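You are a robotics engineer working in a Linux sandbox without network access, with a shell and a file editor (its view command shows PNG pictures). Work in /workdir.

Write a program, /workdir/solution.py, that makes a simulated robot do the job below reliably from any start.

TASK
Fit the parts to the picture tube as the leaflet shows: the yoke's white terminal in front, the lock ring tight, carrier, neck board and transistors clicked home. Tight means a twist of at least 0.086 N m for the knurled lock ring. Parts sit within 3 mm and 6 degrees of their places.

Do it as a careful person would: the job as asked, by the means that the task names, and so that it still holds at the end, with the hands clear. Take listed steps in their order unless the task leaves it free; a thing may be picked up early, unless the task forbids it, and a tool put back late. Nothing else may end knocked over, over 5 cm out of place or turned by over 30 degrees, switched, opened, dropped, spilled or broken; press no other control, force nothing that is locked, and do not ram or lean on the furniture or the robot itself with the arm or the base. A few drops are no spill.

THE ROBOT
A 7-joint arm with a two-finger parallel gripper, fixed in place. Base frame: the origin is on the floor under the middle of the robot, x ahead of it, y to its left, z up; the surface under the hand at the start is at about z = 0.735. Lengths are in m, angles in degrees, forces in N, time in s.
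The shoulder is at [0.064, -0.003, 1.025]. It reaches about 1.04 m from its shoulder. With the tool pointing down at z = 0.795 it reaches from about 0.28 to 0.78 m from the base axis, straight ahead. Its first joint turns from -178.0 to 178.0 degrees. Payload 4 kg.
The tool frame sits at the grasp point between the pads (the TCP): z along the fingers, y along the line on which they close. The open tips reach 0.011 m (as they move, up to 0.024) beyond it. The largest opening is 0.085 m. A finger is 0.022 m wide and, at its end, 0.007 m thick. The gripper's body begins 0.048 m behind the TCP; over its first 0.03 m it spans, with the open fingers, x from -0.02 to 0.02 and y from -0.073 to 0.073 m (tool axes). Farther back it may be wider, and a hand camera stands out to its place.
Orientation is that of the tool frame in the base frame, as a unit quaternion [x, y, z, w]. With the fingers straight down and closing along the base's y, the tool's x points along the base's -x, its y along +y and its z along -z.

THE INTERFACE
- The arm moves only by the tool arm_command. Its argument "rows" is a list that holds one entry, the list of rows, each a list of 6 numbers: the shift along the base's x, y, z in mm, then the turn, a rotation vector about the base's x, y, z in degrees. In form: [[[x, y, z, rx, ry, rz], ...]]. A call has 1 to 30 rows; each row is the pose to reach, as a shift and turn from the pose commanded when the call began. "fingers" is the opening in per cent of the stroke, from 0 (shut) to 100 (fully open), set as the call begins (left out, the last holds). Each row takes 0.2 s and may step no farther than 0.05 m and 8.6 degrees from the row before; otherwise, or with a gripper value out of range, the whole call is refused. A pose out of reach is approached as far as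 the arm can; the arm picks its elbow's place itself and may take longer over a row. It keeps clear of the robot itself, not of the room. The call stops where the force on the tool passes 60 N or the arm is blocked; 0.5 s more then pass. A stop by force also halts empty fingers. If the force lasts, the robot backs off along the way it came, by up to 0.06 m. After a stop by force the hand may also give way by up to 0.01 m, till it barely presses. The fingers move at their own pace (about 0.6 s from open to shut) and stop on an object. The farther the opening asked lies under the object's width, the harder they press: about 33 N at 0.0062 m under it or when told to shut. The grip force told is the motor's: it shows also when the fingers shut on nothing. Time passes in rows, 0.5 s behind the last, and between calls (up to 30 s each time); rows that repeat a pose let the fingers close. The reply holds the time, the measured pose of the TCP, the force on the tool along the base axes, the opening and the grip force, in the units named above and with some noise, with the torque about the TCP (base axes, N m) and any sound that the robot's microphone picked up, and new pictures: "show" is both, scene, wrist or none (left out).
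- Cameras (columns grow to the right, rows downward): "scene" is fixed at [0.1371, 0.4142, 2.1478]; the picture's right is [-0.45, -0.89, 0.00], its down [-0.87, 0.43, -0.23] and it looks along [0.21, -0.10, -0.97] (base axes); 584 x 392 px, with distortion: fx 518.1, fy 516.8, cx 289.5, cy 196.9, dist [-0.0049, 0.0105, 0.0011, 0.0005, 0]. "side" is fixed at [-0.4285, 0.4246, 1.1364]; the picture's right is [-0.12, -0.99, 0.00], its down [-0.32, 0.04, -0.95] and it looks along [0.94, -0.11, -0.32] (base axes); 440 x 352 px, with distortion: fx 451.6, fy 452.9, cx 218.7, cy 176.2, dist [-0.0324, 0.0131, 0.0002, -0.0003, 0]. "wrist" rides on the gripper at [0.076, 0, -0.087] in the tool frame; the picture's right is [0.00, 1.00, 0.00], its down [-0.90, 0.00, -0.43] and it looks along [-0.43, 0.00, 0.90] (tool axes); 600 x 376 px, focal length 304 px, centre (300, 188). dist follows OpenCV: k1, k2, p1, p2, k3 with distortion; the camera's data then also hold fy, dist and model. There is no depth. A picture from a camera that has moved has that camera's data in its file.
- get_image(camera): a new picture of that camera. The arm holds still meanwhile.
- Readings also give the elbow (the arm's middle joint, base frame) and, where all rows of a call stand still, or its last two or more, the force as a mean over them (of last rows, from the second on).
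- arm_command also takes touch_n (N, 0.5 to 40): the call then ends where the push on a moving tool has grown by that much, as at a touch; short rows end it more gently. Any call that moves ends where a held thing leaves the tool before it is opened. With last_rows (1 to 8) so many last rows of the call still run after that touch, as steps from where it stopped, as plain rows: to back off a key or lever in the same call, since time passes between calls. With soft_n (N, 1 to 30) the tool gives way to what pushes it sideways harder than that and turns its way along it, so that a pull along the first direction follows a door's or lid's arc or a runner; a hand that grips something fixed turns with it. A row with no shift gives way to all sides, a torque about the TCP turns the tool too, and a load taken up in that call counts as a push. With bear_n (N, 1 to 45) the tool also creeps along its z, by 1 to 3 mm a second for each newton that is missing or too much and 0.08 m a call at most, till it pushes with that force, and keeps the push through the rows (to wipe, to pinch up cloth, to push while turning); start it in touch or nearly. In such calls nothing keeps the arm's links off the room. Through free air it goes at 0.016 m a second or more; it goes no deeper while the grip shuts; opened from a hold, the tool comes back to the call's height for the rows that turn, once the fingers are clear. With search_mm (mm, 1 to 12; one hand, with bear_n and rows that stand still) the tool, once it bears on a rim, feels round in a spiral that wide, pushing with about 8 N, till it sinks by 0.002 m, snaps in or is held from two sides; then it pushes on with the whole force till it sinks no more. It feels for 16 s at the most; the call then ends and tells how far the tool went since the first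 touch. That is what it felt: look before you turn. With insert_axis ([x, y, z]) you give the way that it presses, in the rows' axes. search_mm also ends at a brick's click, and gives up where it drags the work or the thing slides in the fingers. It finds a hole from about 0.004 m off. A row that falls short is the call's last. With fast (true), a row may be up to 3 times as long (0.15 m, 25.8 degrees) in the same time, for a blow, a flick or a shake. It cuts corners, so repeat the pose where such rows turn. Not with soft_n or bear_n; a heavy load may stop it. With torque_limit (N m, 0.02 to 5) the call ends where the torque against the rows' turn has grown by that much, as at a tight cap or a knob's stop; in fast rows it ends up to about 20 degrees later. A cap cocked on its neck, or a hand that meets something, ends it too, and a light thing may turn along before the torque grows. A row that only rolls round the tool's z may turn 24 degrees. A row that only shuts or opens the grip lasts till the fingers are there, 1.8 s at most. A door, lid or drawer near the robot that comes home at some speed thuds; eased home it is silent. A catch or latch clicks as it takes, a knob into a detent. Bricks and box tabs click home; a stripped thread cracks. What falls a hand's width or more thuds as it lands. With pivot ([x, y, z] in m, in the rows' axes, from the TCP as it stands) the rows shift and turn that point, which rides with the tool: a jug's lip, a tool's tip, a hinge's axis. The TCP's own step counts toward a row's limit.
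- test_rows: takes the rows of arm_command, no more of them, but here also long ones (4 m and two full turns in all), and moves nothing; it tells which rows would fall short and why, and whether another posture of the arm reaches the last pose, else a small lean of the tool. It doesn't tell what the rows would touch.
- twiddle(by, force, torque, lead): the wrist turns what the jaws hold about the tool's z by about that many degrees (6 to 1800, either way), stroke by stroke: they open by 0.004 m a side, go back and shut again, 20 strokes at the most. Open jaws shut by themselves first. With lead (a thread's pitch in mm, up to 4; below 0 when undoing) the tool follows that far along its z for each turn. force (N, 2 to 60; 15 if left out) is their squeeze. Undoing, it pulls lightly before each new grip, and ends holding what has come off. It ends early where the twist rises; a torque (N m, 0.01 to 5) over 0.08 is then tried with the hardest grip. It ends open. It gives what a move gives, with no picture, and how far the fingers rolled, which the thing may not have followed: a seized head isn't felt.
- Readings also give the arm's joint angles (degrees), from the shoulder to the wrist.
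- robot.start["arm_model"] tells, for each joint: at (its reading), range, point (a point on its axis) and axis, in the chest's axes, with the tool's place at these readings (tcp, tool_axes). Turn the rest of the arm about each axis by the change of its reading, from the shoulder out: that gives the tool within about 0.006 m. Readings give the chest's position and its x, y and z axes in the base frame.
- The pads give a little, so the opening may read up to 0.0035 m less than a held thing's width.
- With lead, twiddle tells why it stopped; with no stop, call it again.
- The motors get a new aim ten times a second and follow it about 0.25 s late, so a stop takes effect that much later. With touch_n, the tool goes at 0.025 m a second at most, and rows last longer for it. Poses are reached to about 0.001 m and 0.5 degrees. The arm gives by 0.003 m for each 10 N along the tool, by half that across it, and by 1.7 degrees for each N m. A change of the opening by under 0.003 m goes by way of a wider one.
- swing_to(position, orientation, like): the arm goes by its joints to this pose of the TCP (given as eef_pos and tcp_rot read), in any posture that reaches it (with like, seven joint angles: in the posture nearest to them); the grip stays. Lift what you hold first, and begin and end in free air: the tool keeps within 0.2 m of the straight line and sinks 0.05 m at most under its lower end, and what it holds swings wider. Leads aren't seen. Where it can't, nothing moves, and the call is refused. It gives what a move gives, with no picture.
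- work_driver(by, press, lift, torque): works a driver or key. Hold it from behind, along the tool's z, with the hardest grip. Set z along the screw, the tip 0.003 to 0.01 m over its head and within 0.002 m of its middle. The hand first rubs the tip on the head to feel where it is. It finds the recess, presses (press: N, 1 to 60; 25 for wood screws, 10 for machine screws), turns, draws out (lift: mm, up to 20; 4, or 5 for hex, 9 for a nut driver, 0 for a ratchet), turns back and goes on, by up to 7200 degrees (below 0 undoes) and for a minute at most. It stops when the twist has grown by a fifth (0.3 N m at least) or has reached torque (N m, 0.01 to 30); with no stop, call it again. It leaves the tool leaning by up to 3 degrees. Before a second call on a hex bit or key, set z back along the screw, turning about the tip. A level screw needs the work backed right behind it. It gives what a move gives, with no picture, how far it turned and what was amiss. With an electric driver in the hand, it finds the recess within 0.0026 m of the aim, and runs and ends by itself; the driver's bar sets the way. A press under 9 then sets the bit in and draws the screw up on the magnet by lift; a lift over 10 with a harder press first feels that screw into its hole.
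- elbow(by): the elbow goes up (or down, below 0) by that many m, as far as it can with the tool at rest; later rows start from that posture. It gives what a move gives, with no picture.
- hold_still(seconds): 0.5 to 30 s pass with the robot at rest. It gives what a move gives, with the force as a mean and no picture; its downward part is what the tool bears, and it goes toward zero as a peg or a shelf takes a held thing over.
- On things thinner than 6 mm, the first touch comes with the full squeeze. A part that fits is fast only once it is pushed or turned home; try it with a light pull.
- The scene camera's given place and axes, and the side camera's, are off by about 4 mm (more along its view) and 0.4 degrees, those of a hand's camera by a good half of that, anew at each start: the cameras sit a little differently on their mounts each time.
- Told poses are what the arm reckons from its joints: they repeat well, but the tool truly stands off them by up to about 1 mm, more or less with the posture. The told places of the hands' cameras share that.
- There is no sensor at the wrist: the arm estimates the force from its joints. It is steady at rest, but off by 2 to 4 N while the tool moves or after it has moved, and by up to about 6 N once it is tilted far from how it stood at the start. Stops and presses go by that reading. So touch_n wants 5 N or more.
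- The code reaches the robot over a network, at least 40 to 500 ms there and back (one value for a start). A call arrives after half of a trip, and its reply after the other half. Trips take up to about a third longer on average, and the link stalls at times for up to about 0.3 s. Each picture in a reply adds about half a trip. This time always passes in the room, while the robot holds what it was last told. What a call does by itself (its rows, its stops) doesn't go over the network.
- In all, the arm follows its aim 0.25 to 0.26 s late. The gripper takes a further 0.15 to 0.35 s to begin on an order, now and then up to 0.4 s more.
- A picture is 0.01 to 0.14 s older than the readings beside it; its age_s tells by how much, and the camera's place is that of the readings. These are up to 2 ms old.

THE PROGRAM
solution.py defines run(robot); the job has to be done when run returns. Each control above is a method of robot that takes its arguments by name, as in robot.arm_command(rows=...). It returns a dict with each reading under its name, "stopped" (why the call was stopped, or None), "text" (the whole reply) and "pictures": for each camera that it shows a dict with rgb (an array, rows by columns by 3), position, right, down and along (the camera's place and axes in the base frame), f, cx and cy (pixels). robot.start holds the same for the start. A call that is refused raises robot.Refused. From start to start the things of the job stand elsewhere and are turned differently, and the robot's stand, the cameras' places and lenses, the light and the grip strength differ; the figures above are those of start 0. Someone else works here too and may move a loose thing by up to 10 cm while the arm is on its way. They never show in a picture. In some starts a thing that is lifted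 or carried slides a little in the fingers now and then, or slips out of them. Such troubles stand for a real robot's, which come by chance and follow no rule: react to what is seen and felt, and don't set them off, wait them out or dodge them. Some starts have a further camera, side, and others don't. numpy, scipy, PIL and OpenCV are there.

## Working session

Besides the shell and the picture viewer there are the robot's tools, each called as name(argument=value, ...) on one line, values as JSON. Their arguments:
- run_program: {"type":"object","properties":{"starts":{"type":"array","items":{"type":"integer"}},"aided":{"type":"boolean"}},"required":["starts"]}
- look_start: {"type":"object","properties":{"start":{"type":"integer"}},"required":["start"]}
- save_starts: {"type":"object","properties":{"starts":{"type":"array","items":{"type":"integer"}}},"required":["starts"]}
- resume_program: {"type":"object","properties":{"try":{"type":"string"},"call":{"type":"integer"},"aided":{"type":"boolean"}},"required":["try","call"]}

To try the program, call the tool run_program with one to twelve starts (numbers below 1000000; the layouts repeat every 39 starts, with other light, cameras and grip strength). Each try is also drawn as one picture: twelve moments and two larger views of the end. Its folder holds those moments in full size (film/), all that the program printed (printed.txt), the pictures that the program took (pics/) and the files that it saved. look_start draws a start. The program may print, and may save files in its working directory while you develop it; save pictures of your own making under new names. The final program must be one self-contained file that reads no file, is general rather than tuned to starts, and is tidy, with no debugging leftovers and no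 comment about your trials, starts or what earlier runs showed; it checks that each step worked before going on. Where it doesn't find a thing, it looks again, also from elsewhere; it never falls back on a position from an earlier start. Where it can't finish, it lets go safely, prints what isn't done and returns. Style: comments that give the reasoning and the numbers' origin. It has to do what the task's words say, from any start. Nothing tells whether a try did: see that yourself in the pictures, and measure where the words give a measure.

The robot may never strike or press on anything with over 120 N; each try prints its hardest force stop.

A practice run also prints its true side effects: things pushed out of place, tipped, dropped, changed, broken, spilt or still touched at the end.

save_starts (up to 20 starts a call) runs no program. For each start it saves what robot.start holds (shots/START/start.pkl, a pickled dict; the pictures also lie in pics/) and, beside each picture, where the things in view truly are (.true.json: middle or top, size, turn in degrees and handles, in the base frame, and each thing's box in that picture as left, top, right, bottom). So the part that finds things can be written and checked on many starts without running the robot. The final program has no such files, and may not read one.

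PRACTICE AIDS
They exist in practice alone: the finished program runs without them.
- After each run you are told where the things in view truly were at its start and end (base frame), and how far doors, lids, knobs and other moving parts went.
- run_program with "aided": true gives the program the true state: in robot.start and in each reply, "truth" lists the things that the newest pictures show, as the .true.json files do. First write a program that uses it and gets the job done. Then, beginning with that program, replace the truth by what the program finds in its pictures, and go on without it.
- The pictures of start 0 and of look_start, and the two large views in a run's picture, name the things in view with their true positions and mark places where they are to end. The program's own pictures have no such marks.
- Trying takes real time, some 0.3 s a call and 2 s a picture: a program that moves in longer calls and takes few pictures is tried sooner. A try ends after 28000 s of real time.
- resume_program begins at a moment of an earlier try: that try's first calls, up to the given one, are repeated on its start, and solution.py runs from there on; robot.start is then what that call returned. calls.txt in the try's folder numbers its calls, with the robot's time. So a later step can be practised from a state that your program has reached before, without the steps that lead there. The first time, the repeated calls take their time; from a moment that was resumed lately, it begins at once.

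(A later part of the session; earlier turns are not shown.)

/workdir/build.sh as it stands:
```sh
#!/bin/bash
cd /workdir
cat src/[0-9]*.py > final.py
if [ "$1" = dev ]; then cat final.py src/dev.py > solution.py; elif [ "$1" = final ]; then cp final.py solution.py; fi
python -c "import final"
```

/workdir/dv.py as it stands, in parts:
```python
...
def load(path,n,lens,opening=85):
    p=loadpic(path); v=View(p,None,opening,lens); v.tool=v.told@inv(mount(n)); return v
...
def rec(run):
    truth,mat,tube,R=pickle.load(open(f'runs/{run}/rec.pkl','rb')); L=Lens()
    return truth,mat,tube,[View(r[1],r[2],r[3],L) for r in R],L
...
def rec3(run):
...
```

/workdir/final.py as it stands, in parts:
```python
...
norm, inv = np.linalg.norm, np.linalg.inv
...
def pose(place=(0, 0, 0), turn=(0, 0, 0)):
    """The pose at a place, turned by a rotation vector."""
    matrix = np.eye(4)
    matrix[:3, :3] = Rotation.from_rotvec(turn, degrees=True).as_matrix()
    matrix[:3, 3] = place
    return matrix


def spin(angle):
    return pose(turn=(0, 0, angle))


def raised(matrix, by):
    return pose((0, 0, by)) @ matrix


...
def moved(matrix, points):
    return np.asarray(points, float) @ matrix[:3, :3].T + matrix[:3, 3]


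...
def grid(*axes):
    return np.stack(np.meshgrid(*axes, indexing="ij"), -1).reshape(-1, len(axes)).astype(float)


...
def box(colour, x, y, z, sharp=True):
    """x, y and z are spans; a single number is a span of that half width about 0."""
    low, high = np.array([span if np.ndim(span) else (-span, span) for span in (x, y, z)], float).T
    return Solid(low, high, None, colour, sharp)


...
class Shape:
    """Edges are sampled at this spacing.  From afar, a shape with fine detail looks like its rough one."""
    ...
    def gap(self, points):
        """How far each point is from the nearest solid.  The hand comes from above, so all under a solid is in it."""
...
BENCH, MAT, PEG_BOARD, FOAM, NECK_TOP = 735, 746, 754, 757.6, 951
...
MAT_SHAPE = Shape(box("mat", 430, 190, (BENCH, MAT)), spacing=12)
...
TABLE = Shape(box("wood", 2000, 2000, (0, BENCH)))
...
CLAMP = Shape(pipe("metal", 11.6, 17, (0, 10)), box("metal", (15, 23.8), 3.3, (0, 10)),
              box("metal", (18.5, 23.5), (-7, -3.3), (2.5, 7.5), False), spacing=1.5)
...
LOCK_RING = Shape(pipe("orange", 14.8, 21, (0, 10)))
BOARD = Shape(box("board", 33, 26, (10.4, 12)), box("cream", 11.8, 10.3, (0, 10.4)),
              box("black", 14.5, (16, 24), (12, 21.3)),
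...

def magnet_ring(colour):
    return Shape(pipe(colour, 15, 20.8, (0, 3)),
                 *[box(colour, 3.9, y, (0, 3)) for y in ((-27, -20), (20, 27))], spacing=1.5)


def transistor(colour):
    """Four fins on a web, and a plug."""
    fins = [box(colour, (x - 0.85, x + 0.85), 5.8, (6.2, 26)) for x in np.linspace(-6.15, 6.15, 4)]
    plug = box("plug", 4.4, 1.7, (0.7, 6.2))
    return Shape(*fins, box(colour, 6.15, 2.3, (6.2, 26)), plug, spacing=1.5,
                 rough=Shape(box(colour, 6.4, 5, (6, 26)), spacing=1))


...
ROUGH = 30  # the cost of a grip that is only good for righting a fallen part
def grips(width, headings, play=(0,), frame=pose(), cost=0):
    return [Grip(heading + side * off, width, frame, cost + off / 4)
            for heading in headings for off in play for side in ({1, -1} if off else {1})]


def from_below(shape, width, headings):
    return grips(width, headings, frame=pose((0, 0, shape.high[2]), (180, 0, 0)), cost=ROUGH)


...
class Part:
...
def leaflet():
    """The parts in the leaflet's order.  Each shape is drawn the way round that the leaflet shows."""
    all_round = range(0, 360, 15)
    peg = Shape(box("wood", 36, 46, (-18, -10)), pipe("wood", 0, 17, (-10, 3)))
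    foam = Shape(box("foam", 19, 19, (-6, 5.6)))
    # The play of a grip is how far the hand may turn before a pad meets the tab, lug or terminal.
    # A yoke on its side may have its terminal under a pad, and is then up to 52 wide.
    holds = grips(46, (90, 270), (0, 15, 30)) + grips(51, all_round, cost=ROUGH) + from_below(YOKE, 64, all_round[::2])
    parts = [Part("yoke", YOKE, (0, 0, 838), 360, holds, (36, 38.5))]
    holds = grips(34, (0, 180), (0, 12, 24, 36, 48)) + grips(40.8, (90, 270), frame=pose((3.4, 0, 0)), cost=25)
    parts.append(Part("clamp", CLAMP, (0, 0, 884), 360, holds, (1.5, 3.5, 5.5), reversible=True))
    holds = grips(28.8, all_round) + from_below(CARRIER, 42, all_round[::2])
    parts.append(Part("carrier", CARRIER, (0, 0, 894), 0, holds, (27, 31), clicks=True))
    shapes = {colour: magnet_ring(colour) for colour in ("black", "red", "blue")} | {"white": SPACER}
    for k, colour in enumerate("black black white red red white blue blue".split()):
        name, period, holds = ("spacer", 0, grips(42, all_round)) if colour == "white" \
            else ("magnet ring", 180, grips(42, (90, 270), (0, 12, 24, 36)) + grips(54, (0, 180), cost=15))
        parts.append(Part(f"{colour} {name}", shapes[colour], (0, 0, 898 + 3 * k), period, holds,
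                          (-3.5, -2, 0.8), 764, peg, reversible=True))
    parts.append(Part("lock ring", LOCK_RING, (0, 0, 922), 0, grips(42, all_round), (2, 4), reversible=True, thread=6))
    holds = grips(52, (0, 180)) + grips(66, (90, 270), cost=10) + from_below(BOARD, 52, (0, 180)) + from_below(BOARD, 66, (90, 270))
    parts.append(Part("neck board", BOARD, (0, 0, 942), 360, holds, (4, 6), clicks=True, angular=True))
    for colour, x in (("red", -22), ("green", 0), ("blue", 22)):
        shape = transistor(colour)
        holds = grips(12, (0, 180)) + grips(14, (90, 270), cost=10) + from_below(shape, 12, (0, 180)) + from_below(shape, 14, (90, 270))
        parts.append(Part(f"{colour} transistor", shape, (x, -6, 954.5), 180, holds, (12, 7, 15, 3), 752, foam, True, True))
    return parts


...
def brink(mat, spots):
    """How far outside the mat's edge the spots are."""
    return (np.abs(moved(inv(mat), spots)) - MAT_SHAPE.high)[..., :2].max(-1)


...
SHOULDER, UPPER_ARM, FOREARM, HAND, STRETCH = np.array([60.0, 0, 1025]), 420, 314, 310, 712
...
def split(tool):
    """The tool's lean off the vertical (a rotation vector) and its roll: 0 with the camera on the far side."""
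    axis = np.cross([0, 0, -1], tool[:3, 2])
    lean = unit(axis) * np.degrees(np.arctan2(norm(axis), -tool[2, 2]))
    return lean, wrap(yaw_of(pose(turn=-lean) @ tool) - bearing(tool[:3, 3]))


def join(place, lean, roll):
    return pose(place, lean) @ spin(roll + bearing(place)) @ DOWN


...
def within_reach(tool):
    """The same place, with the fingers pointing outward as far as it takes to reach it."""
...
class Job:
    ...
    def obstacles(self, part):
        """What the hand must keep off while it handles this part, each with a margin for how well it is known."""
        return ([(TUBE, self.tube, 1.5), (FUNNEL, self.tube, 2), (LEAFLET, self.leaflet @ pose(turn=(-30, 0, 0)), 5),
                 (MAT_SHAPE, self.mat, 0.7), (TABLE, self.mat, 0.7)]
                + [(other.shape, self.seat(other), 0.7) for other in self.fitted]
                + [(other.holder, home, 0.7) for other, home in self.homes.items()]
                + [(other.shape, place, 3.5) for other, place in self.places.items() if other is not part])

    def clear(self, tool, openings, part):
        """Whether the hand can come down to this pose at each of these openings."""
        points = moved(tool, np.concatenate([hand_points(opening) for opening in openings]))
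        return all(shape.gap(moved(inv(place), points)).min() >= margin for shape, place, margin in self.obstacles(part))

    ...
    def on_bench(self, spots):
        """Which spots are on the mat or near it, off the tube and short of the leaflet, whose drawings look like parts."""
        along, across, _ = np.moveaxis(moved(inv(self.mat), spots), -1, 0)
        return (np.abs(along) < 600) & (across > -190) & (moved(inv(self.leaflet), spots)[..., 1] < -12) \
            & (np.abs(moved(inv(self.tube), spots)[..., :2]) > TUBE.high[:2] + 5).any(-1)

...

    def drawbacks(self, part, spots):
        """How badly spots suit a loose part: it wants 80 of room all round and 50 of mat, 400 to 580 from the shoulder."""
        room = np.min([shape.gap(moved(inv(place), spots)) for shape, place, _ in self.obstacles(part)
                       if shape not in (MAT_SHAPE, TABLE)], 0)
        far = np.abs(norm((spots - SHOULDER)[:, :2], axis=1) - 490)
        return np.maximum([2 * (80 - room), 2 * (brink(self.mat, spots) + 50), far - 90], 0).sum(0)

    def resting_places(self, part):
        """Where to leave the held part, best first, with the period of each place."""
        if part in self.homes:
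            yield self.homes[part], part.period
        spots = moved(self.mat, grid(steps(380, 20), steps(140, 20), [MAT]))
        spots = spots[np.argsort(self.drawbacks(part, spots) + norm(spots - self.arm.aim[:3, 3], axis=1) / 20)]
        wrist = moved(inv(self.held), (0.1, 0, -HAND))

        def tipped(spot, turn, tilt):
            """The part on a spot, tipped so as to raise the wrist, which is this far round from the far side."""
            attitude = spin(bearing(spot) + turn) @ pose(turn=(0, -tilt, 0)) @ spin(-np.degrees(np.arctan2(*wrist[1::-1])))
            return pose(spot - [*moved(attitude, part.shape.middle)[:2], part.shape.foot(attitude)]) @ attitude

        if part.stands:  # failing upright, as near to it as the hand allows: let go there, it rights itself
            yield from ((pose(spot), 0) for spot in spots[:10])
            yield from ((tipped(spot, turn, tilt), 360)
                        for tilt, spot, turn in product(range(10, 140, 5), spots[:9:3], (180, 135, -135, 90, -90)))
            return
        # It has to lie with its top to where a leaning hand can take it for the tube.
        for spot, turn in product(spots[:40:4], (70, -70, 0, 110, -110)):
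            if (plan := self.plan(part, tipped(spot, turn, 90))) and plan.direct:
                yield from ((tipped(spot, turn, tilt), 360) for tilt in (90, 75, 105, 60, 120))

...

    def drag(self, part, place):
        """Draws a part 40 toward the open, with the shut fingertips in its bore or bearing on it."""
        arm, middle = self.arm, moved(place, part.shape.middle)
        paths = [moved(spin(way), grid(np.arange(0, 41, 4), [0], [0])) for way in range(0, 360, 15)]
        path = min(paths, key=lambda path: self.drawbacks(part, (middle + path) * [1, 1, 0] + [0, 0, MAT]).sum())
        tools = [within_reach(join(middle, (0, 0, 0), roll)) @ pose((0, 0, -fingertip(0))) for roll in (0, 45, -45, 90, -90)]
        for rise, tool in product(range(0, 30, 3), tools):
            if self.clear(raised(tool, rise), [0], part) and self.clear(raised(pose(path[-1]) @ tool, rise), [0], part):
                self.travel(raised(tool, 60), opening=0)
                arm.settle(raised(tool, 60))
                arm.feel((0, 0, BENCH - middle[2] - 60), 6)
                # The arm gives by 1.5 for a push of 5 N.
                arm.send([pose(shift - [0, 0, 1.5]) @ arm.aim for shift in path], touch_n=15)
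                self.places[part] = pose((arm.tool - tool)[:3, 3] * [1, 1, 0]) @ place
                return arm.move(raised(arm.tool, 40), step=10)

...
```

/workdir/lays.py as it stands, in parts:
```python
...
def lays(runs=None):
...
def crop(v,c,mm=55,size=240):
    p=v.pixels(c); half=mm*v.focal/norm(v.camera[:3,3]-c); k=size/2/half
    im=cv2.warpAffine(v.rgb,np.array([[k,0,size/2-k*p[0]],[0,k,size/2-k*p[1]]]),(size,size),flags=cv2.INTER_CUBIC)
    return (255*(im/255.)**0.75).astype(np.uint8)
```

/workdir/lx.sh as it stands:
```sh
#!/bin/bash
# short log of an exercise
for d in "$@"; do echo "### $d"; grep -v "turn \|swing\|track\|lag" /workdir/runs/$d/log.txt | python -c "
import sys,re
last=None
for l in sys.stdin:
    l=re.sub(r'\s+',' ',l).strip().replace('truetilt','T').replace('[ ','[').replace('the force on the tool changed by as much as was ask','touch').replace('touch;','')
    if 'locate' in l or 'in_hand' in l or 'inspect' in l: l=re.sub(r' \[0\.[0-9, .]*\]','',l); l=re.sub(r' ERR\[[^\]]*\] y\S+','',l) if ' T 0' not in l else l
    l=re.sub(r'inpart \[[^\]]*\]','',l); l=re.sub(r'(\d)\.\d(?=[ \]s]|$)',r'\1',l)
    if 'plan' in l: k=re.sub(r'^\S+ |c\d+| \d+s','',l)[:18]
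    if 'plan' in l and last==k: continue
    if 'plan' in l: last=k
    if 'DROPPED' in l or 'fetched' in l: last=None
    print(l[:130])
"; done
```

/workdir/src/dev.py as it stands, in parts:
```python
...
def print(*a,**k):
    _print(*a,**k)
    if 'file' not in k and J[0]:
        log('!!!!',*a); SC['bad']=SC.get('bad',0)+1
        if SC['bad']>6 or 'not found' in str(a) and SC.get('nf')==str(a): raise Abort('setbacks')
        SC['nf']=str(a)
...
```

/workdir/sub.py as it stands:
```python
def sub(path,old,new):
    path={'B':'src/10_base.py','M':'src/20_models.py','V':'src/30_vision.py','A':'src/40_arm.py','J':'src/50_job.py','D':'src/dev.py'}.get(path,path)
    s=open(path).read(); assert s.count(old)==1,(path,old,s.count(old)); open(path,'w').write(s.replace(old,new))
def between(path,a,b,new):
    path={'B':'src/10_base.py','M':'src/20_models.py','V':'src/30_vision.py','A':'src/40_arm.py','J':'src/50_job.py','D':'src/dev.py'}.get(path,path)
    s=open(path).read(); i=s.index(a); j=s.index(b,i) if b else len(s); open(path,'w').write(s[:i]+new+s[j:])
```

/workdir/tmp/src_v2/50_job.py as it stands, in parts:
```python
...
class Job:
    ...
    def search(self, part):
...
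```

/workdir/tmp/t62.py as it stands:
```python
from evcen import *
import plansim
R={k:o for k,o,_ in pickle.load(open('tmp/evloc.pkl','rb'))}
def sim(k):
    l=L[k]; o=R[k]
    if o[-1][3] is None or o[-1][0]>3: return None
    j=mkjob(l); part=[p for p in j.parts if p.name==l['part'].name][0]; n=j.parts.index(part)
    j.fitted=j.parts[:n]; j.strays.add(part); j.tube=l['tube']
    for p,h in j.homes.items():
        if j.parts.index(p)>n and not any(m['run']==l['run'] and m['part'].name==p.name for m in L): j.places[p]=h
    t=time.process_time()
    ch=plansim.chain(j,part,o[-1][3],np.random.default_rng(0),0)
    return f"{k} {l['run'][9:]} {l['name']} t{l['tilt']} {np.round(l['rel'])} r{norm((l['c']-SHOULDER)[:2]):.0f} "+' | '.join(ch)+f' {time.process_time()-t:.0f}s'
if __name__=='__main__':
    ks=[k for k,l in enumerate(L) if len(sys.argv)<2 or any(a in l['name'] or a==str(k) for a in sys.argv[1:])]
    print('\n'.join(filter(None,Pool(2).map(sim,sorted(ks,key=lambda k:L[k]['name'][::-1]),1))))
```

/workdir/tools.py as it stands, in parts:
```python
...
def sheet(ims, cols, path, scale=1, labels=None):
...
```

run_program(starts=[120,126], aided=true)

```text
start 120: the program ran to its end; ended at 1839 s after 428 calls; force stops 0; side effects: none; picture: runs/034_start120/film.png
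truly, at the start (base frame, m): picture tube middle [0.455, 0.324, 0.848], turned -45.0 degrees; deflection yoke middle [0.531, 0.137, 0.769], turned -80.0 degrees; yoke clamp middle [0.564, -0.032, 0.751], turned 126.0 degrees; black magnet ring middle [0.259, 0.566, 0.765], turned -45.0 degrees; black magnet ring middle [0.246, 0.453, 0.765], turned -45.0 degrees; white spacer ring middle [0.146, 0.552, 0.765], turned -45.0 degrees; red magnet ring middle [0.359, 0.468, 0.765], turned -45.0 degrees; red magnet ring middle [0.196, 0.502, 0.765], turned -45.0 degrees; white spacer ring middle [0.309, 0.517, 0.765], turned -45.0 degrees; blue magnet ring middle [0.296, 0.404, 0.765], turned -45.0 degrees; blue magnet ring middle [0.209, 0.616, 0.765], turned -45.0 degrees; ring carrier middle [0.604, 0.093, 0.767], turned -45.0 degrees; knurled lock ring middle [0.678, 0.167, 0.751], turned -45.0 degrees; neck board middle [0.76, 0.111, 0.757], turned -10.0 degrees; red gun transistor middle [0.693, 0.044, 0.765], turned -45.0 degrees; green gun transistor middle [0.639, -0.01, 0.765], turned -45.0 degrees
truly, at the end (base frame, m): picture tube middle [0.455, 0.324, 0.848], turned -45.0 degrees; deflection yoke middle [0.53, 0.137, 0.769], turned -80.0 degrees; yoke clamp middle [0.513, 0.017, 0.751], turned 180.0 degrees; black magnet ring middle [0.299, 0.546, 0.762], turned 86.0 degrees; black magnet ring middle [0.259, 0.569, 0.765], turned -49.0 degrees; white spacer ring middle [0.145, 0.552, 0.765], turned 45.0 degrees; red magnet ring middle [0.359, 0.469, 0.765], turned -45.0 degrees; red magnet ring middle [0.195, 0.504, 0.765], turned -45.0 degrees; white spacer ring middle [0.304, 0.533, 0.764], turned -46.0 degrees; blue magnet ring middle [0.263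, 0.453, 0.763], turned -45.0 degrees; blue magnet ring middle [0.21, 0.616, 0.765], turned 135.0 degrees; ring carrier middle [0.604, 0.093, 0.767], turned -45.0 degrees; knurled lock ring middle [0.6, 0.216, 0.751], turned 160.0 degrees; neck board middle [0.76, 0.111, 0.757], turned -10.0 degrees; red gun transistor middle [0.692, 0.044, 0.765], turned -45.0 degrees; green gun transistor middle [0.639, -0.01, 0.765], turned -45.0 degrees
RESULT clamp True 1
RESULT clamp True 1
RESULT black magnet ring True 1
RESULT black magnet ring True 1
RESULT black magnet ring True 1
RESULT white spacer True 2
RESULT white spacer True 1
RESULT blue magnet ring True 1
RESULT blue magnet ring True 1
RESULT blue magnet ring True 5
RESULT lock ring True 2
RESULT blue transistor True 2
RESULT blue transistor False 1

start 126: the program ran to its end; ended at 1939 s after 425 calls; force stops 0; side effects: none; picture: runs/034_start126/film.png
truly, at the start (base frame, m): picture tube middle [0.479, 0.38, 0.848], turned -45.0 degrees; deflection yoke middle [0.553, 0.192, 0.769], turned -80.0 degrees; yoke clamp middle [0.62, 0.311, 0.751], turned 53.0 degrees; black magnet ring middle [0.284, 0.624, 0.765], turned -45.0 degrees; black magnet ring middle [0.27, 0.511, 0.765], turned -45.0 degrees; white spacer ring middle [0.171, 0.61, 0.765], turned -45.0 degrees; red magnet ring middle [0.383, 0.525, 0.765], turned -45.0 degrees; red magnet ring middle [0.221, 0.56, 0.765], turned -45.0 degrees; white spacer ring middle [0.334, 0.574, 0.765], turned -45.0 degrees; blue magnet ring middle [0.32, 0.461, 0.765], turned -45.0 degrees; blue magnet ring middle [0.235, 0.673, 0.765], turned -45.0 degrees; ring carrier middle [0.626, 0.148, 0.767], turned -45.0 degrees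; knurled lock ring middle [0.69, 0.232, 0.751], turned -134.0 degrees; neck board middle [0.769, 0.153, 0.757], turned -45.0 degrees; red gun transistor middle [0.714, 0.099, 0.765], turned -45.0 degrees; green gun transistor middle [0.66, 0.045, 0.765], turned -45.0 degrees
truly, at the end (base frame, m): picture tube middle [0.479, 0.379, 0.848], turned -45.0 degrees; deflection yoke middle [0.553, 0.192, 0.769], turned -80.0 degrees; yoke clamp middle [0.442, 0.172, 0.751], turned 29.0 degrees; black magnet ring middle [0.317, 0.33, 0.747], turned 153.0 degrees; black magnet ring middle [0.418, 0.49, 0.747], turned -29.0 degrees; white spacer ring middle [0.286, 0.517, 0.763], turned -60.0 degrees; red magnet ring middle [0.371, 0.531, 0.764], turned -37.0 degrees; red magnet ring middle [0.217, 0.563, 0.765], turned -45.0 degrees; white spacer ring middle [0.33, 0.578, 0.765], turned 12.0 degrees; blue magnet ring middle [0.316, 0.459, 0.764], turned -48.0 degrees; blue magnet ring middle [0.23, 0.678, 0.765], turned 135.0 degrees; ring carrier middle [0.626, 0.148, 0.767], turned -45.0 degrees; knurled lock ring middle [0.538, 0.072, 0.751], turned -153.0 degrees; neck board middle [0.769, 0.153, 0.757], turned -45.0 degrees; red gun transistor middle [0.716, 0.101, 0.765], turned -45.0 degrees; green gun transistor middle [0.662, 0.047, 0.765], turned -45.0 degrees
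RESULT clamp True 1
RESULT clamp True 1
RESULT black magnet ring True 1
RESULT black magnet ring True 1
RESULT black magnet ring False 6
RESULT white spacer True 1
RESULT white spacer True 2
RESULT blue magnet ring True 1
RESULT blue magnet ring True 1
RESULT blue magnet ring True 5
RESULT lock ring True 2
RESULT blue transistor False 6
```

```bash
cd /workdir; cat > lbad.py <<'E'
import subprocess,sys,re
# episodes (from DROPPED to RESULT) that took more than n attempts
n=int(sys.argv[1])
for run in sys.argv[2:]:
    T=subprocess.run(['./lx.sh',run],capture_output=True,text=True).stdout.split('\n'); cur=[]
    for l in T:
        if 'DROPPED' in l: cur=[]
        if not re.search(r'stock: missing \[\]|heard: thud|set down',l): cur.append(re.sub(r'the commanded.*? w| F \[.*?\]','',l))
        m=re.search(r'RESULT .* (True|False) attempts (\d)',l)
        if m and (m[1]=='False' or int(m[2])>n): print('###',run); print('\n'.join(cur))
E
python lbad.py 2 034_start120
```

```text
### 034_start120
923 DROPPED at [-224 -54 883. ] y63 t172
940 stock: missing ['blue magnet ring', 'black magnet ring'] 13s
940 plan c2 w42 lean 0 roll -2  y90 t0 0s
960 locate#76 1 10 [-236 -62 764] y22 t20 0.42 T 20
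967 locate#77 2 6 [-236 -62 763] y22 t19 0.46 T 20
967 plan c18 w42 lean 10 roll 0  y90 t10 0s
983 release w 15 at -
987 !!!! blue magnet ring the fingers did not close on it
1003 stock: missing ['blue magnet ring', 'black magnet ring'] 14s
1003 plan c12 w42 lean 0 roll -52  y54 t0 0s
1027 locate#81 1 10 [-222 -52 764] y123 t21 0.49 T 24
1036 locate#82 2 6 [-223 -53 763] y123 t21 0.58 T 24
1036 plan c28 w42 lean 14 roll 93  y78 t10 0s
1040 locate#83 1 10 [-222 -53 764. ] y123 t22 0.55 T 24
1040 locate#83 3 6 [-222 -53 763] y123 t21 0.55 T 24
1040 plan c26 w42 lean 13 roll 93  y78 t10 0s
1052 release w 7 at -
1056 !!!! blue magnet ring the fingers did not close on it
1073 stock: missing ['blue magnet ring', 'black magnet ring'] 13s
1073 plan c3 w42 lean 0 roll -61  y90 t0 0s
1096 locate#87 1 10 [-207 -45. 763. ] y-42 t30 0.54 T 18
1105 locate#88 2 6 [-207 -45 762] y137 t17 0.58 T 18
1105 plan c14 w42 lean 13 roll 119  y90 t5 0s
1111 locate#89 1 10 [-208. -45 764] y137 t18 0.53 T 18
1111 locate#89 3 6 [-207 -45 762] y137 t17 0.59 T 18
1111 plan c11 w42 lean 12 roll 119  y90 t5 0s
1123 > STOP row 22: touch w 54 at [-205 -42 788]
1123 release w 54 at -
1126 !!!! blue magnet ring the fingers did not close on it
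1150 stock: missing ['blue magnet ring', 'black magnet ring'] 14s
1150 plan c3 w42 lean 0 roll -61  y90 t0 0s
1174 locate#93 1 10 [-207 -44 762] y137 t30 0.55 T 18
1184 locate#94 2 6 [-207 -45 762] y137 t17 0.59 T 18
1184 plan c21 w42 lean 13 roll -61  y-90 t5 0s
1202 > STOP row 22: touch w 54 at [-205. -41 788]
1202 release w 54 at -
1205 !!!! blue magnet ring the fingers did not close on it
1222 stock: missing ['blue magnet ring', 'black magnet ring'] 13s
1222 plan c10 w42 lean 0 roll -37  y114 t0 0s
1244 locate#98 1 10 [-207 -44 764] y-44 t16 0.57 T 18
1252 locate#99 2 6 [-207 -45 762] y-42 t17 0.57 T 18
1252 plan c25 w42 lean 13 roll 95  y-114 t5 0s
1256 locate#100 1 10 [-207 -44 763] y-42 t18 0.51 T 18
1256 locate#100 3 6 [-207 -45. 762] y-42 t17 0.57 T 18
1271 fetched w 41 J [36 54 -40 84 24 61 80]
1271 #### RESULT blue magnet ring True attempts 5 239s
### 034_start120
1668 DROPPED at [218 -54 940] y37 t173
1681 stock: missing ['black magnet ring'] 35s
1681 plan c21 w14 lean 10 roll 73  y-90 t10 0s
1717 locate#126 1 10 [390. 64 751] y-57 t0 0.12
1717 locate#126 1 50 [393 52 733] y-147 t25 0.14
1736 plan None 1s
1770 locate#130 1 10 [-241 -47 751] y93 t0 0.14
1770 locate#130 1 50 [-220 -29 751] y163 t0 0.14
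1804 locate#131 1 10 [-381 42 744] y177 t35 0.15
1804 locate#131 1 50 [-370 42 734] y161 t21 0.15
1804 !!!! blue transistor it was not found
1804 #### RESULT blue transistor False attempts 1 367s
```

```bash
cd /workdir; python lbad.py 2 034_start126 | grep -v "locate#[0-9]* 1 10 .* T [1-9]" | cut -c1-110 | head -120
```

```text
### 034_start126
439 DROPPED at [-129 24 955] y84 t171
456 stock: missing ['black magnet ring'] 17s
456 plan c12 w42 lean 0 roll 52  y114 t0 0s
490 locate#37 2 6 [-122 29 750] y30 t11 0.56 T 12
490 plan None 2s
508 > STOP row 29: touch w 0 at [-121 29 770]
513 dragged [-115 -7. 750] y30 t11
513 !!!! black magnet ring there is no room to grip it
517 locate#38 1 10 [-121 -7 746] y40 t0 0.58 ERR[0 0 0] y0 T 0
524 locate#39 2 6 [-121. -8 746] y40 t0 0.58 ERR[0 0 0] y0 T 0
541 > STOP row 28: touch w 0 at [-121 -7 770]
546 dragged [-121 30 746] y40 t0
546 !!!! black magnet ring there is no room to grip it
550 locate#40 1 10 [-122. 29 746] y43 t0 0.59 ERR[0 0 0] y-0 T 0
557 locate#41 2 6 [-122. 29 746] y43 t0 0.67 ERR[0 0 0] y-0 T 0
574 > STOP row 28: touch w 0 at [-121 29 770]
579 dragged [-119 -5 746] y43 t0
579 !!!! black magnet ring there is no room to grip it
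583 locate#42 1 10 [-123 -3 746] y45 t0 0.59 ERR[-0 0 0] y-0 T 0
590 locate#43 2 6 [-123 -3 746] y46 t0 0.58 ERR[-0 1 0] y0 T 0
611 > STOP row 28: touch w 0 at [-123 -3 770. ]
616 dragged [-114 34 746] y46 t0
616 !!!! black magnet ring there is no room to grip it
616 plan c47 w42 lean 0 roll 74  y126 t0 1s
623 locate#44 1 10 [-120 34 746] y17 t0 0 ERR[0. 0 0] y0 T 0
634 locate#45 2 6 [-120 34 746] y17 t0 0.68 ERR[-0 0 0] y0 T 0
634 plan None 1s
652 > STOP row 29: touch w 0 at [-120 34 769]
657 dragged [-114 -1 746] y17 t0
657 !!!! black magnet ring there is no room to grip it
661 locate#46 1 10 [-122 -1 746] y38 t0 0.62 ERR[0. 0 0] y0 T 0
668 locate#47 2 6 [-122 -1 746] y38 t0 0 ERR[0 1. 0] y0 T 0
686 > STOP row 28: touch w 0 at [-121 -1 770]
691 dragged [-114 35 746] y38 t0
691 !!!! black magnet ring there is no room to grip it
691 #### RESULT black magnet ring False attempts 6 189s
### 034_start126
1112 DROPPED at [-129 25. 955] y84 t171
1124 stock: missing ['black magnet ring'] 10s
1124 plan c11 w42 lean 0 roll -83  y-66 t0 0s
1159 locate#79 2 6 [-128 28 753] y85 t6 0.55 T 6
1159 plan None 2s
1177 > STOP row 28: touch w 0 at [-128 28 772]
1182 dragged [-118. -10. 753] y85 t6
1182 !!!! blue magnet ring there is no room to grip it
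1193 locate#81 2 6 [-121 -8 748. ] y137 t5 0.62 T 5
1209 > STOP row 28: touch w 0 at [-121 -9 770]
1215 dragged [-114. -45 748. ] y137 t5
1215 !!!! blue magnet ring there is no room to grip it
1218 locate#82 1 10 [-119 -46 746. ] y-161 t0 0.63 ERR[-0 0 0. ] y0 T 0
1225 locate#83 2 6 [-119 -46 745] y-162 t0 0.61 ERR[-0 0 -0] y-0 T 0
1245 > STOP row 28: touch w 0 at [-119 -46 770]
1250 dragged [-119 -84 745] y-162 t0
1250 !!!! blue magnet ring there is no room to grip it
1253 locate#84 1 10 [-121 -83 746] y-162 t0 0.64 ERR[-0 0 0] y-0 T 0
1260 locate#85 2 6 [-121 -83 746] y-162 t0 0.68 ERR[-0 0 0] y-0 T 0
1279 > STOP row 28: touch w 0 at [-121 -84. 770. ]
1284 dragged [-111 -120 746] y-162 t0
1284 !!!! blue magnet ring there is no room to grip it
1284 plan c31 w42 lean 0 roll 7  y-90 t0 0s
1286 locate#86 1 10 [-112 -120. 746] y-160 t0 0.67 ERR[-0 0 0] y0 T 0
1294 locate#87 2 6 [-112 -119 746] y-160 t0 0.66 ERR[-0 1. 0] y0 T 0
1318 fetched w 42 J [63 40 11 105 -11 37 19]
1318 #### RESULT blue magnet ring True attempts 5 139s
### 034_start126
1575 DROPPED at [155. -50 973] y35 t159
1589 plan None 0s
1616 locate#104 1 10 [112 39 751] y-11 t86 0.36
1626 locate#105 2 6 [112 38. 749] y-11 t90 0.47
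1648 > STOP row 22: touch w 0 at [110. 24 786]
1653 dragged [147. 18 749] y-11 t90
1653 !!!! blue transistor there is no room to grip it
1655 locate#106 1 10 [149 3 751] y79 t0 0.01
1655 locate#106 1 50 [112 39 751] y-10 t87 0.48
1670 locate#107 2 6 [111 38 751] y-11 t88 0.55
1690 > STOP row 22: touch w 0 at [109 24 786]
1695 dragged [146 18 751] y-11 t88
1695 !!!! blue transistor there is no room to grip it
1695 plan INDIRECT c105 w14 lean 37 roll 6  y90 t52 0s
1697 locate#108 1 10 [144 6 751] y77 t0 0.01
1697 locate#108 1 50 [112 39 751] y-11 t88 0.48
1711 locate#109 2 6 [111 38 751] y-11 t88 0.56
1711 plan None 0s
1770 locate#113 1 10 [111 37 750] y-11 t73 0.38
1780 locate#114 2 6 [112 38 751] y-11 t89 0.49
1802 > STOP row 22: touch w 0 at [110 26 786]
1807 dragged [147 18 751] y-11 t89
1807 !!!! blue transistor there is no room to grip it
1807 plan INDIRECT c109 w14 lean 37 roll 5  y90 t52 1s
1809 locate#115 1 10 [142 4 751] y78 t0 0.01
1809 locate#115 1 50 [112 38 751] y-10 t88 0.46
1824 locate#116 2 6 [111 38 751] y-11 t89 0.53
1824 plan None 0s
1846 > STOP row 22: touch w 0 at [109 25. 786]
1851 dragged [146 18 751] y-11 t89
1851 !!!! blue transistor there is no room to grip it
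1851 plan INDIRECT c106 w14 lean 38 roll 6  y90 t52 0s
1853 locate#117 1 10 [142 4 751] y78 t0 0.01
1853 locate#117 1 50 [113 39 752] y-11 t91 0.47
1868 locate#118 2 6 [111 38 751] y-11 t89 0.53
1868 plan None 0s
1889 > STOP row 22: touch w 0 at [108 25 786]
1894 dragged [145 18 751] y-11 t89
1894 !!!! blue transistor there is no room to grip it
1894 plan INDIRECT c109 w14 lean 38 roll 6  y90 t52 0s
1896 locate#119 1 10 [139 6 751] y77 t0 0.01
1896 locate#119 1 50 [113 39 752] y-11 t90 0.47
1911 locate#120 2 6 [112 38 751] y-11 t89 0.49
1911 plan None 0s
1929 > STOP row 23: touch w 0 at [110 25. 786]
1934 dragged [147 18 751] y-11 t89
1934 !!!! blue transistor there is no room to grip it
1934 #### RESULT blue transistor False attempts 6 337s
```

```bash
cd /workdir; cat > tmp/show.py <<'E'
from dv import *
import sys
ims=[];lab=[]
for a in sys.argv[2:]:
    run,ks=a.split(':'); R=pickle.load(open(f'runs/{run}/rec.pkl','rb'))[3]
    for k in map(int,ks.split(',')): ims.append((255*(R[k][1]['rgb']/255.)**.8).astype(np.uint8)); lab.append(f'{run[9:]} {k}')
sheet(ims,int(sys.argv[1]),'tmp/o.png',labels=lab)
E
./py tmp/show.py 3 034_start120:76,83,89,123,124,125
```

```text
(no output)
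```

View /workdir/tmp/o.png

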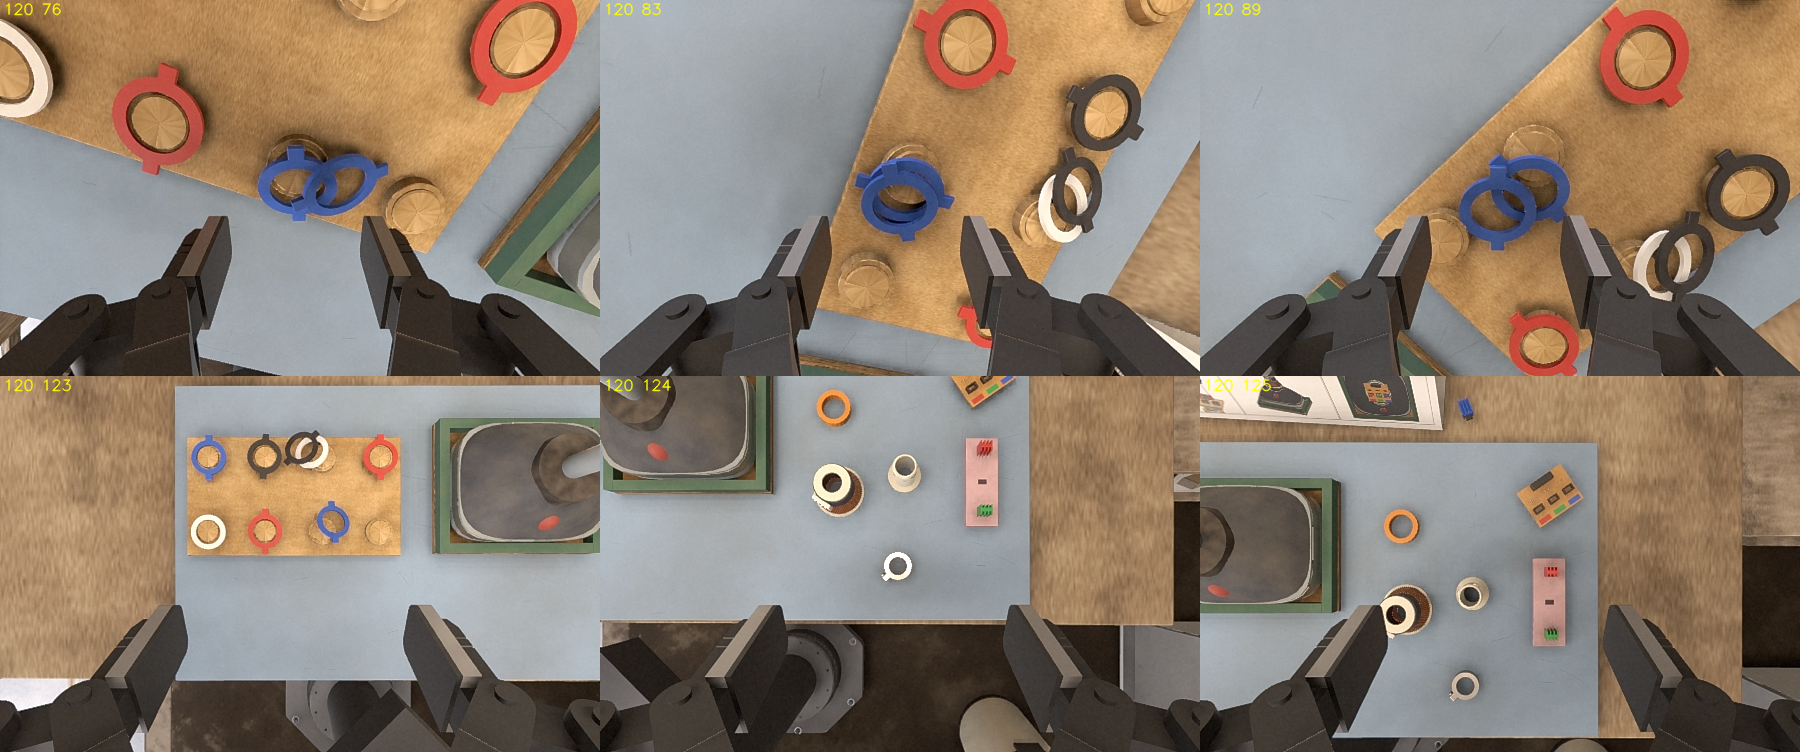

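```bash
cd /workdir; ./py tmp/show.py 3 034_start126:104,105,107,37,39,42; grep -n "dragged\|STOP" runs/034_start126/log.txt | tail -4 | cut -c1-220
```

```text
317:1889.2      > STOP row 22: the force on the tool changed by as much as was ask w 0.0 F [-0.2, -0.5, 2.7] at [108.9  25.3 786.3]
318:1894.2   dragged [145.6  18.2 751.8] y-11.0 t89.7
325:1929.8      > STOP row 23: the force on the tool changed by as much as was ask w 0.0 F [0.3, 1.4, 0.4] at [110.3  25.  786.3]
326:1934.8   dragged [147.5  18.4 751.8] y-11.1 t89.2
```

View /workdir/tmp/o.png

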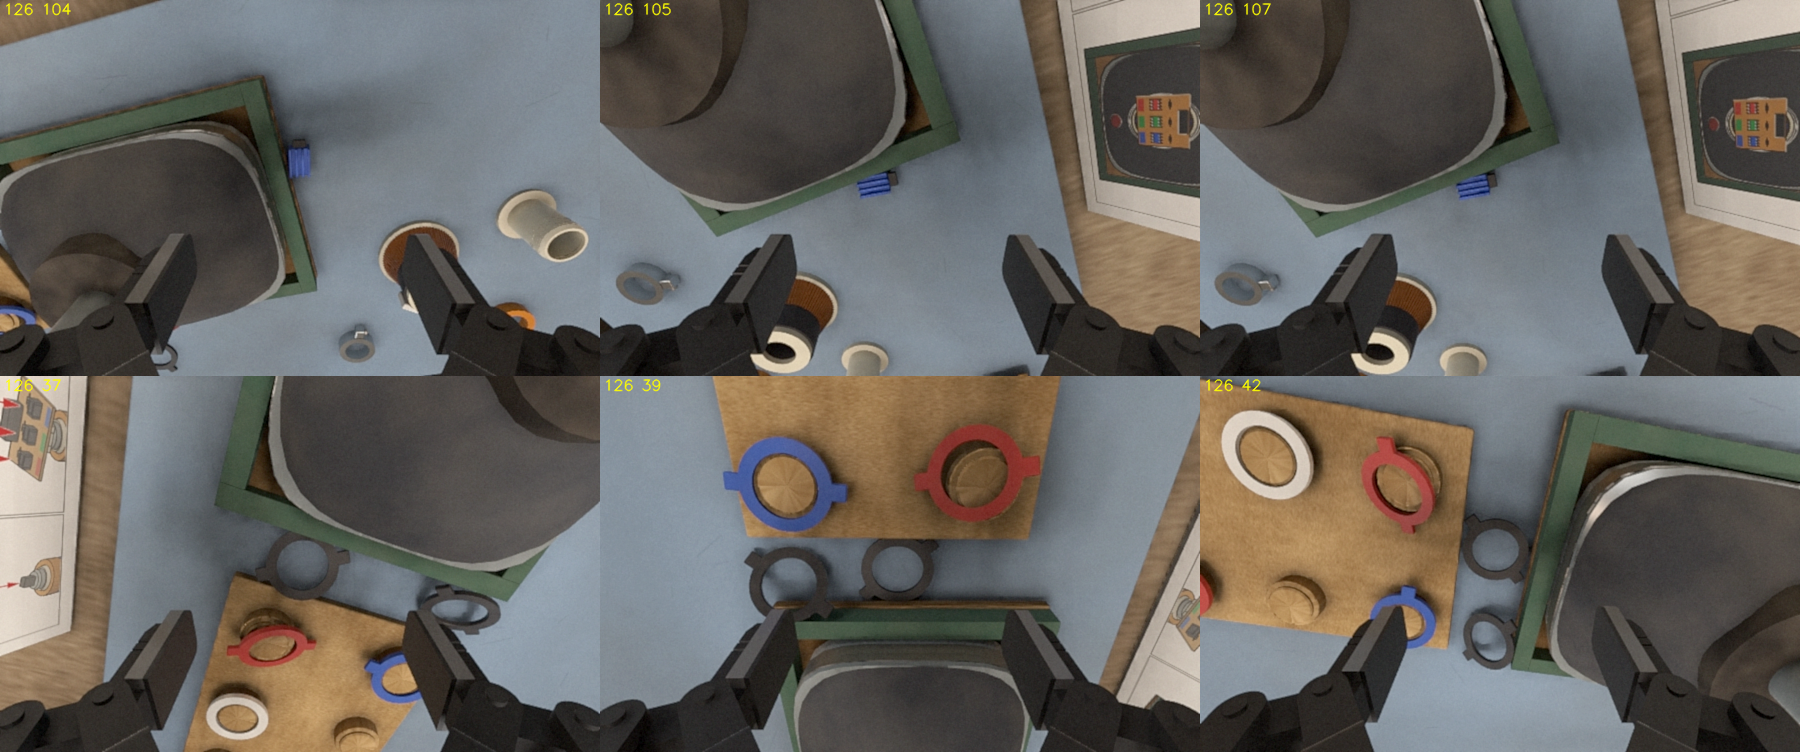

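```bash
cd /workdir; cat > tmp/e.py <<'E'
from sub import *
between('M','    for colour, x in (("red", -22), ("green", 0), ("blue", 22)):\n        shape = transistor','    return parts','''    shapes = {colour: transistor(colour) for colour in SOCKETS}
    holds = grips(12, (0, 180)) + grips(14, (90, 270), cost=10)
    holds += from_below(shapes["red"], 12, (0, 180)) + from_below(shapes["red"], 14, (90, 270))
    for side in range(0, 360, 90):  # one that lies along a wall is taken by its ends, the tips 3 past its axis
        holds += grips(25.3, (0, 180), frame=spin(side) @ pose((0, 0, 13.35), (90, 0, 0)) @ pose((0, 0, -18)), cost=2 * ROUGH)
    for colour, x in SOCKETS.items():
        parts.append(Part(f"{colour} transistor", shapes[colour], (x, -6, 954.5), 180, holds, (12, 7, 15, 3), 752, foam, True, True))
''')
between('M','BOARD = Shape(box("board"','def magnet_ring','''SOCKETS = {"red": -22, "green": 0, "blue": 22}  # their x on the board, each behind a label of its colour
BOARD = Shape(box("board", 33, 26, (10.4, 12)), box("cream", 11.8, 10.3, (0, 10.4)),
              box("black", 14.5, (16, 24), (12, 21.3)),
              *[box("black", (x - 6.55, x + 6.55), (-10.1, -1.9), (12, 18.2)) for x in SOCKETS.values()],
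              *[box(colour, (x - 8, x + 8), (-24, -18), (12, 12.1)) for colour, x in SOCKETS.items()])


''')
between('J','    def drawbacks','    def resting_places','''    def room(self, part, spots):
        """How far spots on the mat are from all else that stands there."""
        return np.min([shape.gap(moved(inv(place), spots)) for shape, place, _ in self.obstacles(part)
                       if shape not in (MAT_SHAPE, TABLE)], 0)

    def drawbacks(self, part, spots):
        """How badly spots suit a loose part: it wants 80 of room all round and 50 of mat, 400 to 580 from the shoulder."""
        far = np.abs(norm((spots - SHOULDER)[:, :2], axis=1) - 490)
        return np.maximum([2 * (80 - self.room(part, spots)), 2 * (brink(self.mat, spots) + 50), far - 90], 0).sum(0)

''')
between('J','    def drag','        tools = [within_reach(join(middle','''    def drag(self, part, place):
        """Draws a part toward the open, with the shut fingertips in its bore or bearing on it."""
        arm, middle, options = self.arm, moved(place, part.shape.middle), []
        for way in range(0, 360, 15):
            path = grid(np.arange(0, 150, 5), [0], [0]) @ (self.tube @ spin(way))[:3, :3].T
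            spots = (middle + path) * [1, 1, 0] + [0, 0, MAT]
            # The way must be no narrower than where the part lies, and the shorter the better.
            room = self.room(part, spots)
            costs = self.drawbacks(part, spots) + np.arange(len(path)) * 3 \\
                + 10 * np.cumsum(np.maximum(min(room[0], part.shape.size / 2) - room, 0))
            options += [(cost, path[:k + 1]) for k, cost in enumerate(costs) if k > 5]
        path = min(options, key=lambda option: option[0])[1]
''')
sub('J','''            if self.clear(raised(tool, rise), [0], part) and self.clear(raised(pose(path[-1]) @ tool, rise), [0], part):''','''            if all(self.clear(raised(pose(shift) @ tool, rise), [0], part) for shift in path[::-3]):''')
sub('J','''        return (np.abs(along) < 600) & (across > -190) & (moved(inv(self.leaflet), spots)[..., 1] < -12) \\
''','''        beside, behind, _ = np.moveaxis(moved(inv(self.leaflet), spots), -1, 0)
        return (np.abs(along) < 600) & (across > -190) & ((behind < -12) | (behind < 150) & (np.abs(beside) > 220 + behind / 2)) \\
''')
sub('J','off the tube and short of the leaflet, whose drawings look like parts.','but off the tube and off the leaflet, whose drawings look like parts.')
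E
./py tmp/e.py; ./build.sh dev; ./py tmp/t62.py 28 60 52 6; cat > tmp/t68.py <<'E'
from lays import *
L=lays(); ims=[]
for k,l in enumerate(L):
    if 'clamp' in l['name']:
        for v in l['views']: ims.append(crop(v,l['c'],30,300))
for run in ('026_start90','024_start75'):
    V=rec3(run); v=[v for v in V if v.tag=='close_in' and v.n==1][-1]; ims.append(crop(v,moved(v.place,CLAMP.middle),30,300))
    v=[v for v in V if v.tag=='inspect' and v.n==1][0]; ims.append(crop(v,moved(v.tube,(3,0,889)),30,300))
sheet(ims,6,'tmp/o.png')
E
./py tmp/t68.py
```

```text
52 27 blue magnet ring t0 [-420.   99.  747.] r814 NOPLAN 1s
60 5 blue magnet ring t34 [-144.  -44.  759.] r546 NOPLAN 3s
6 0 red gun transistor t90 [206.  -2. 752.] r582 w14l0i90c6 down t90z752l0 | w14l45i45c7 OK 6s
28 13 red gun transistor t90 [289. -38. 752.] r640 w25l1i90c11 down t90z753l1 | w14l32i60c4 OK 8s
```

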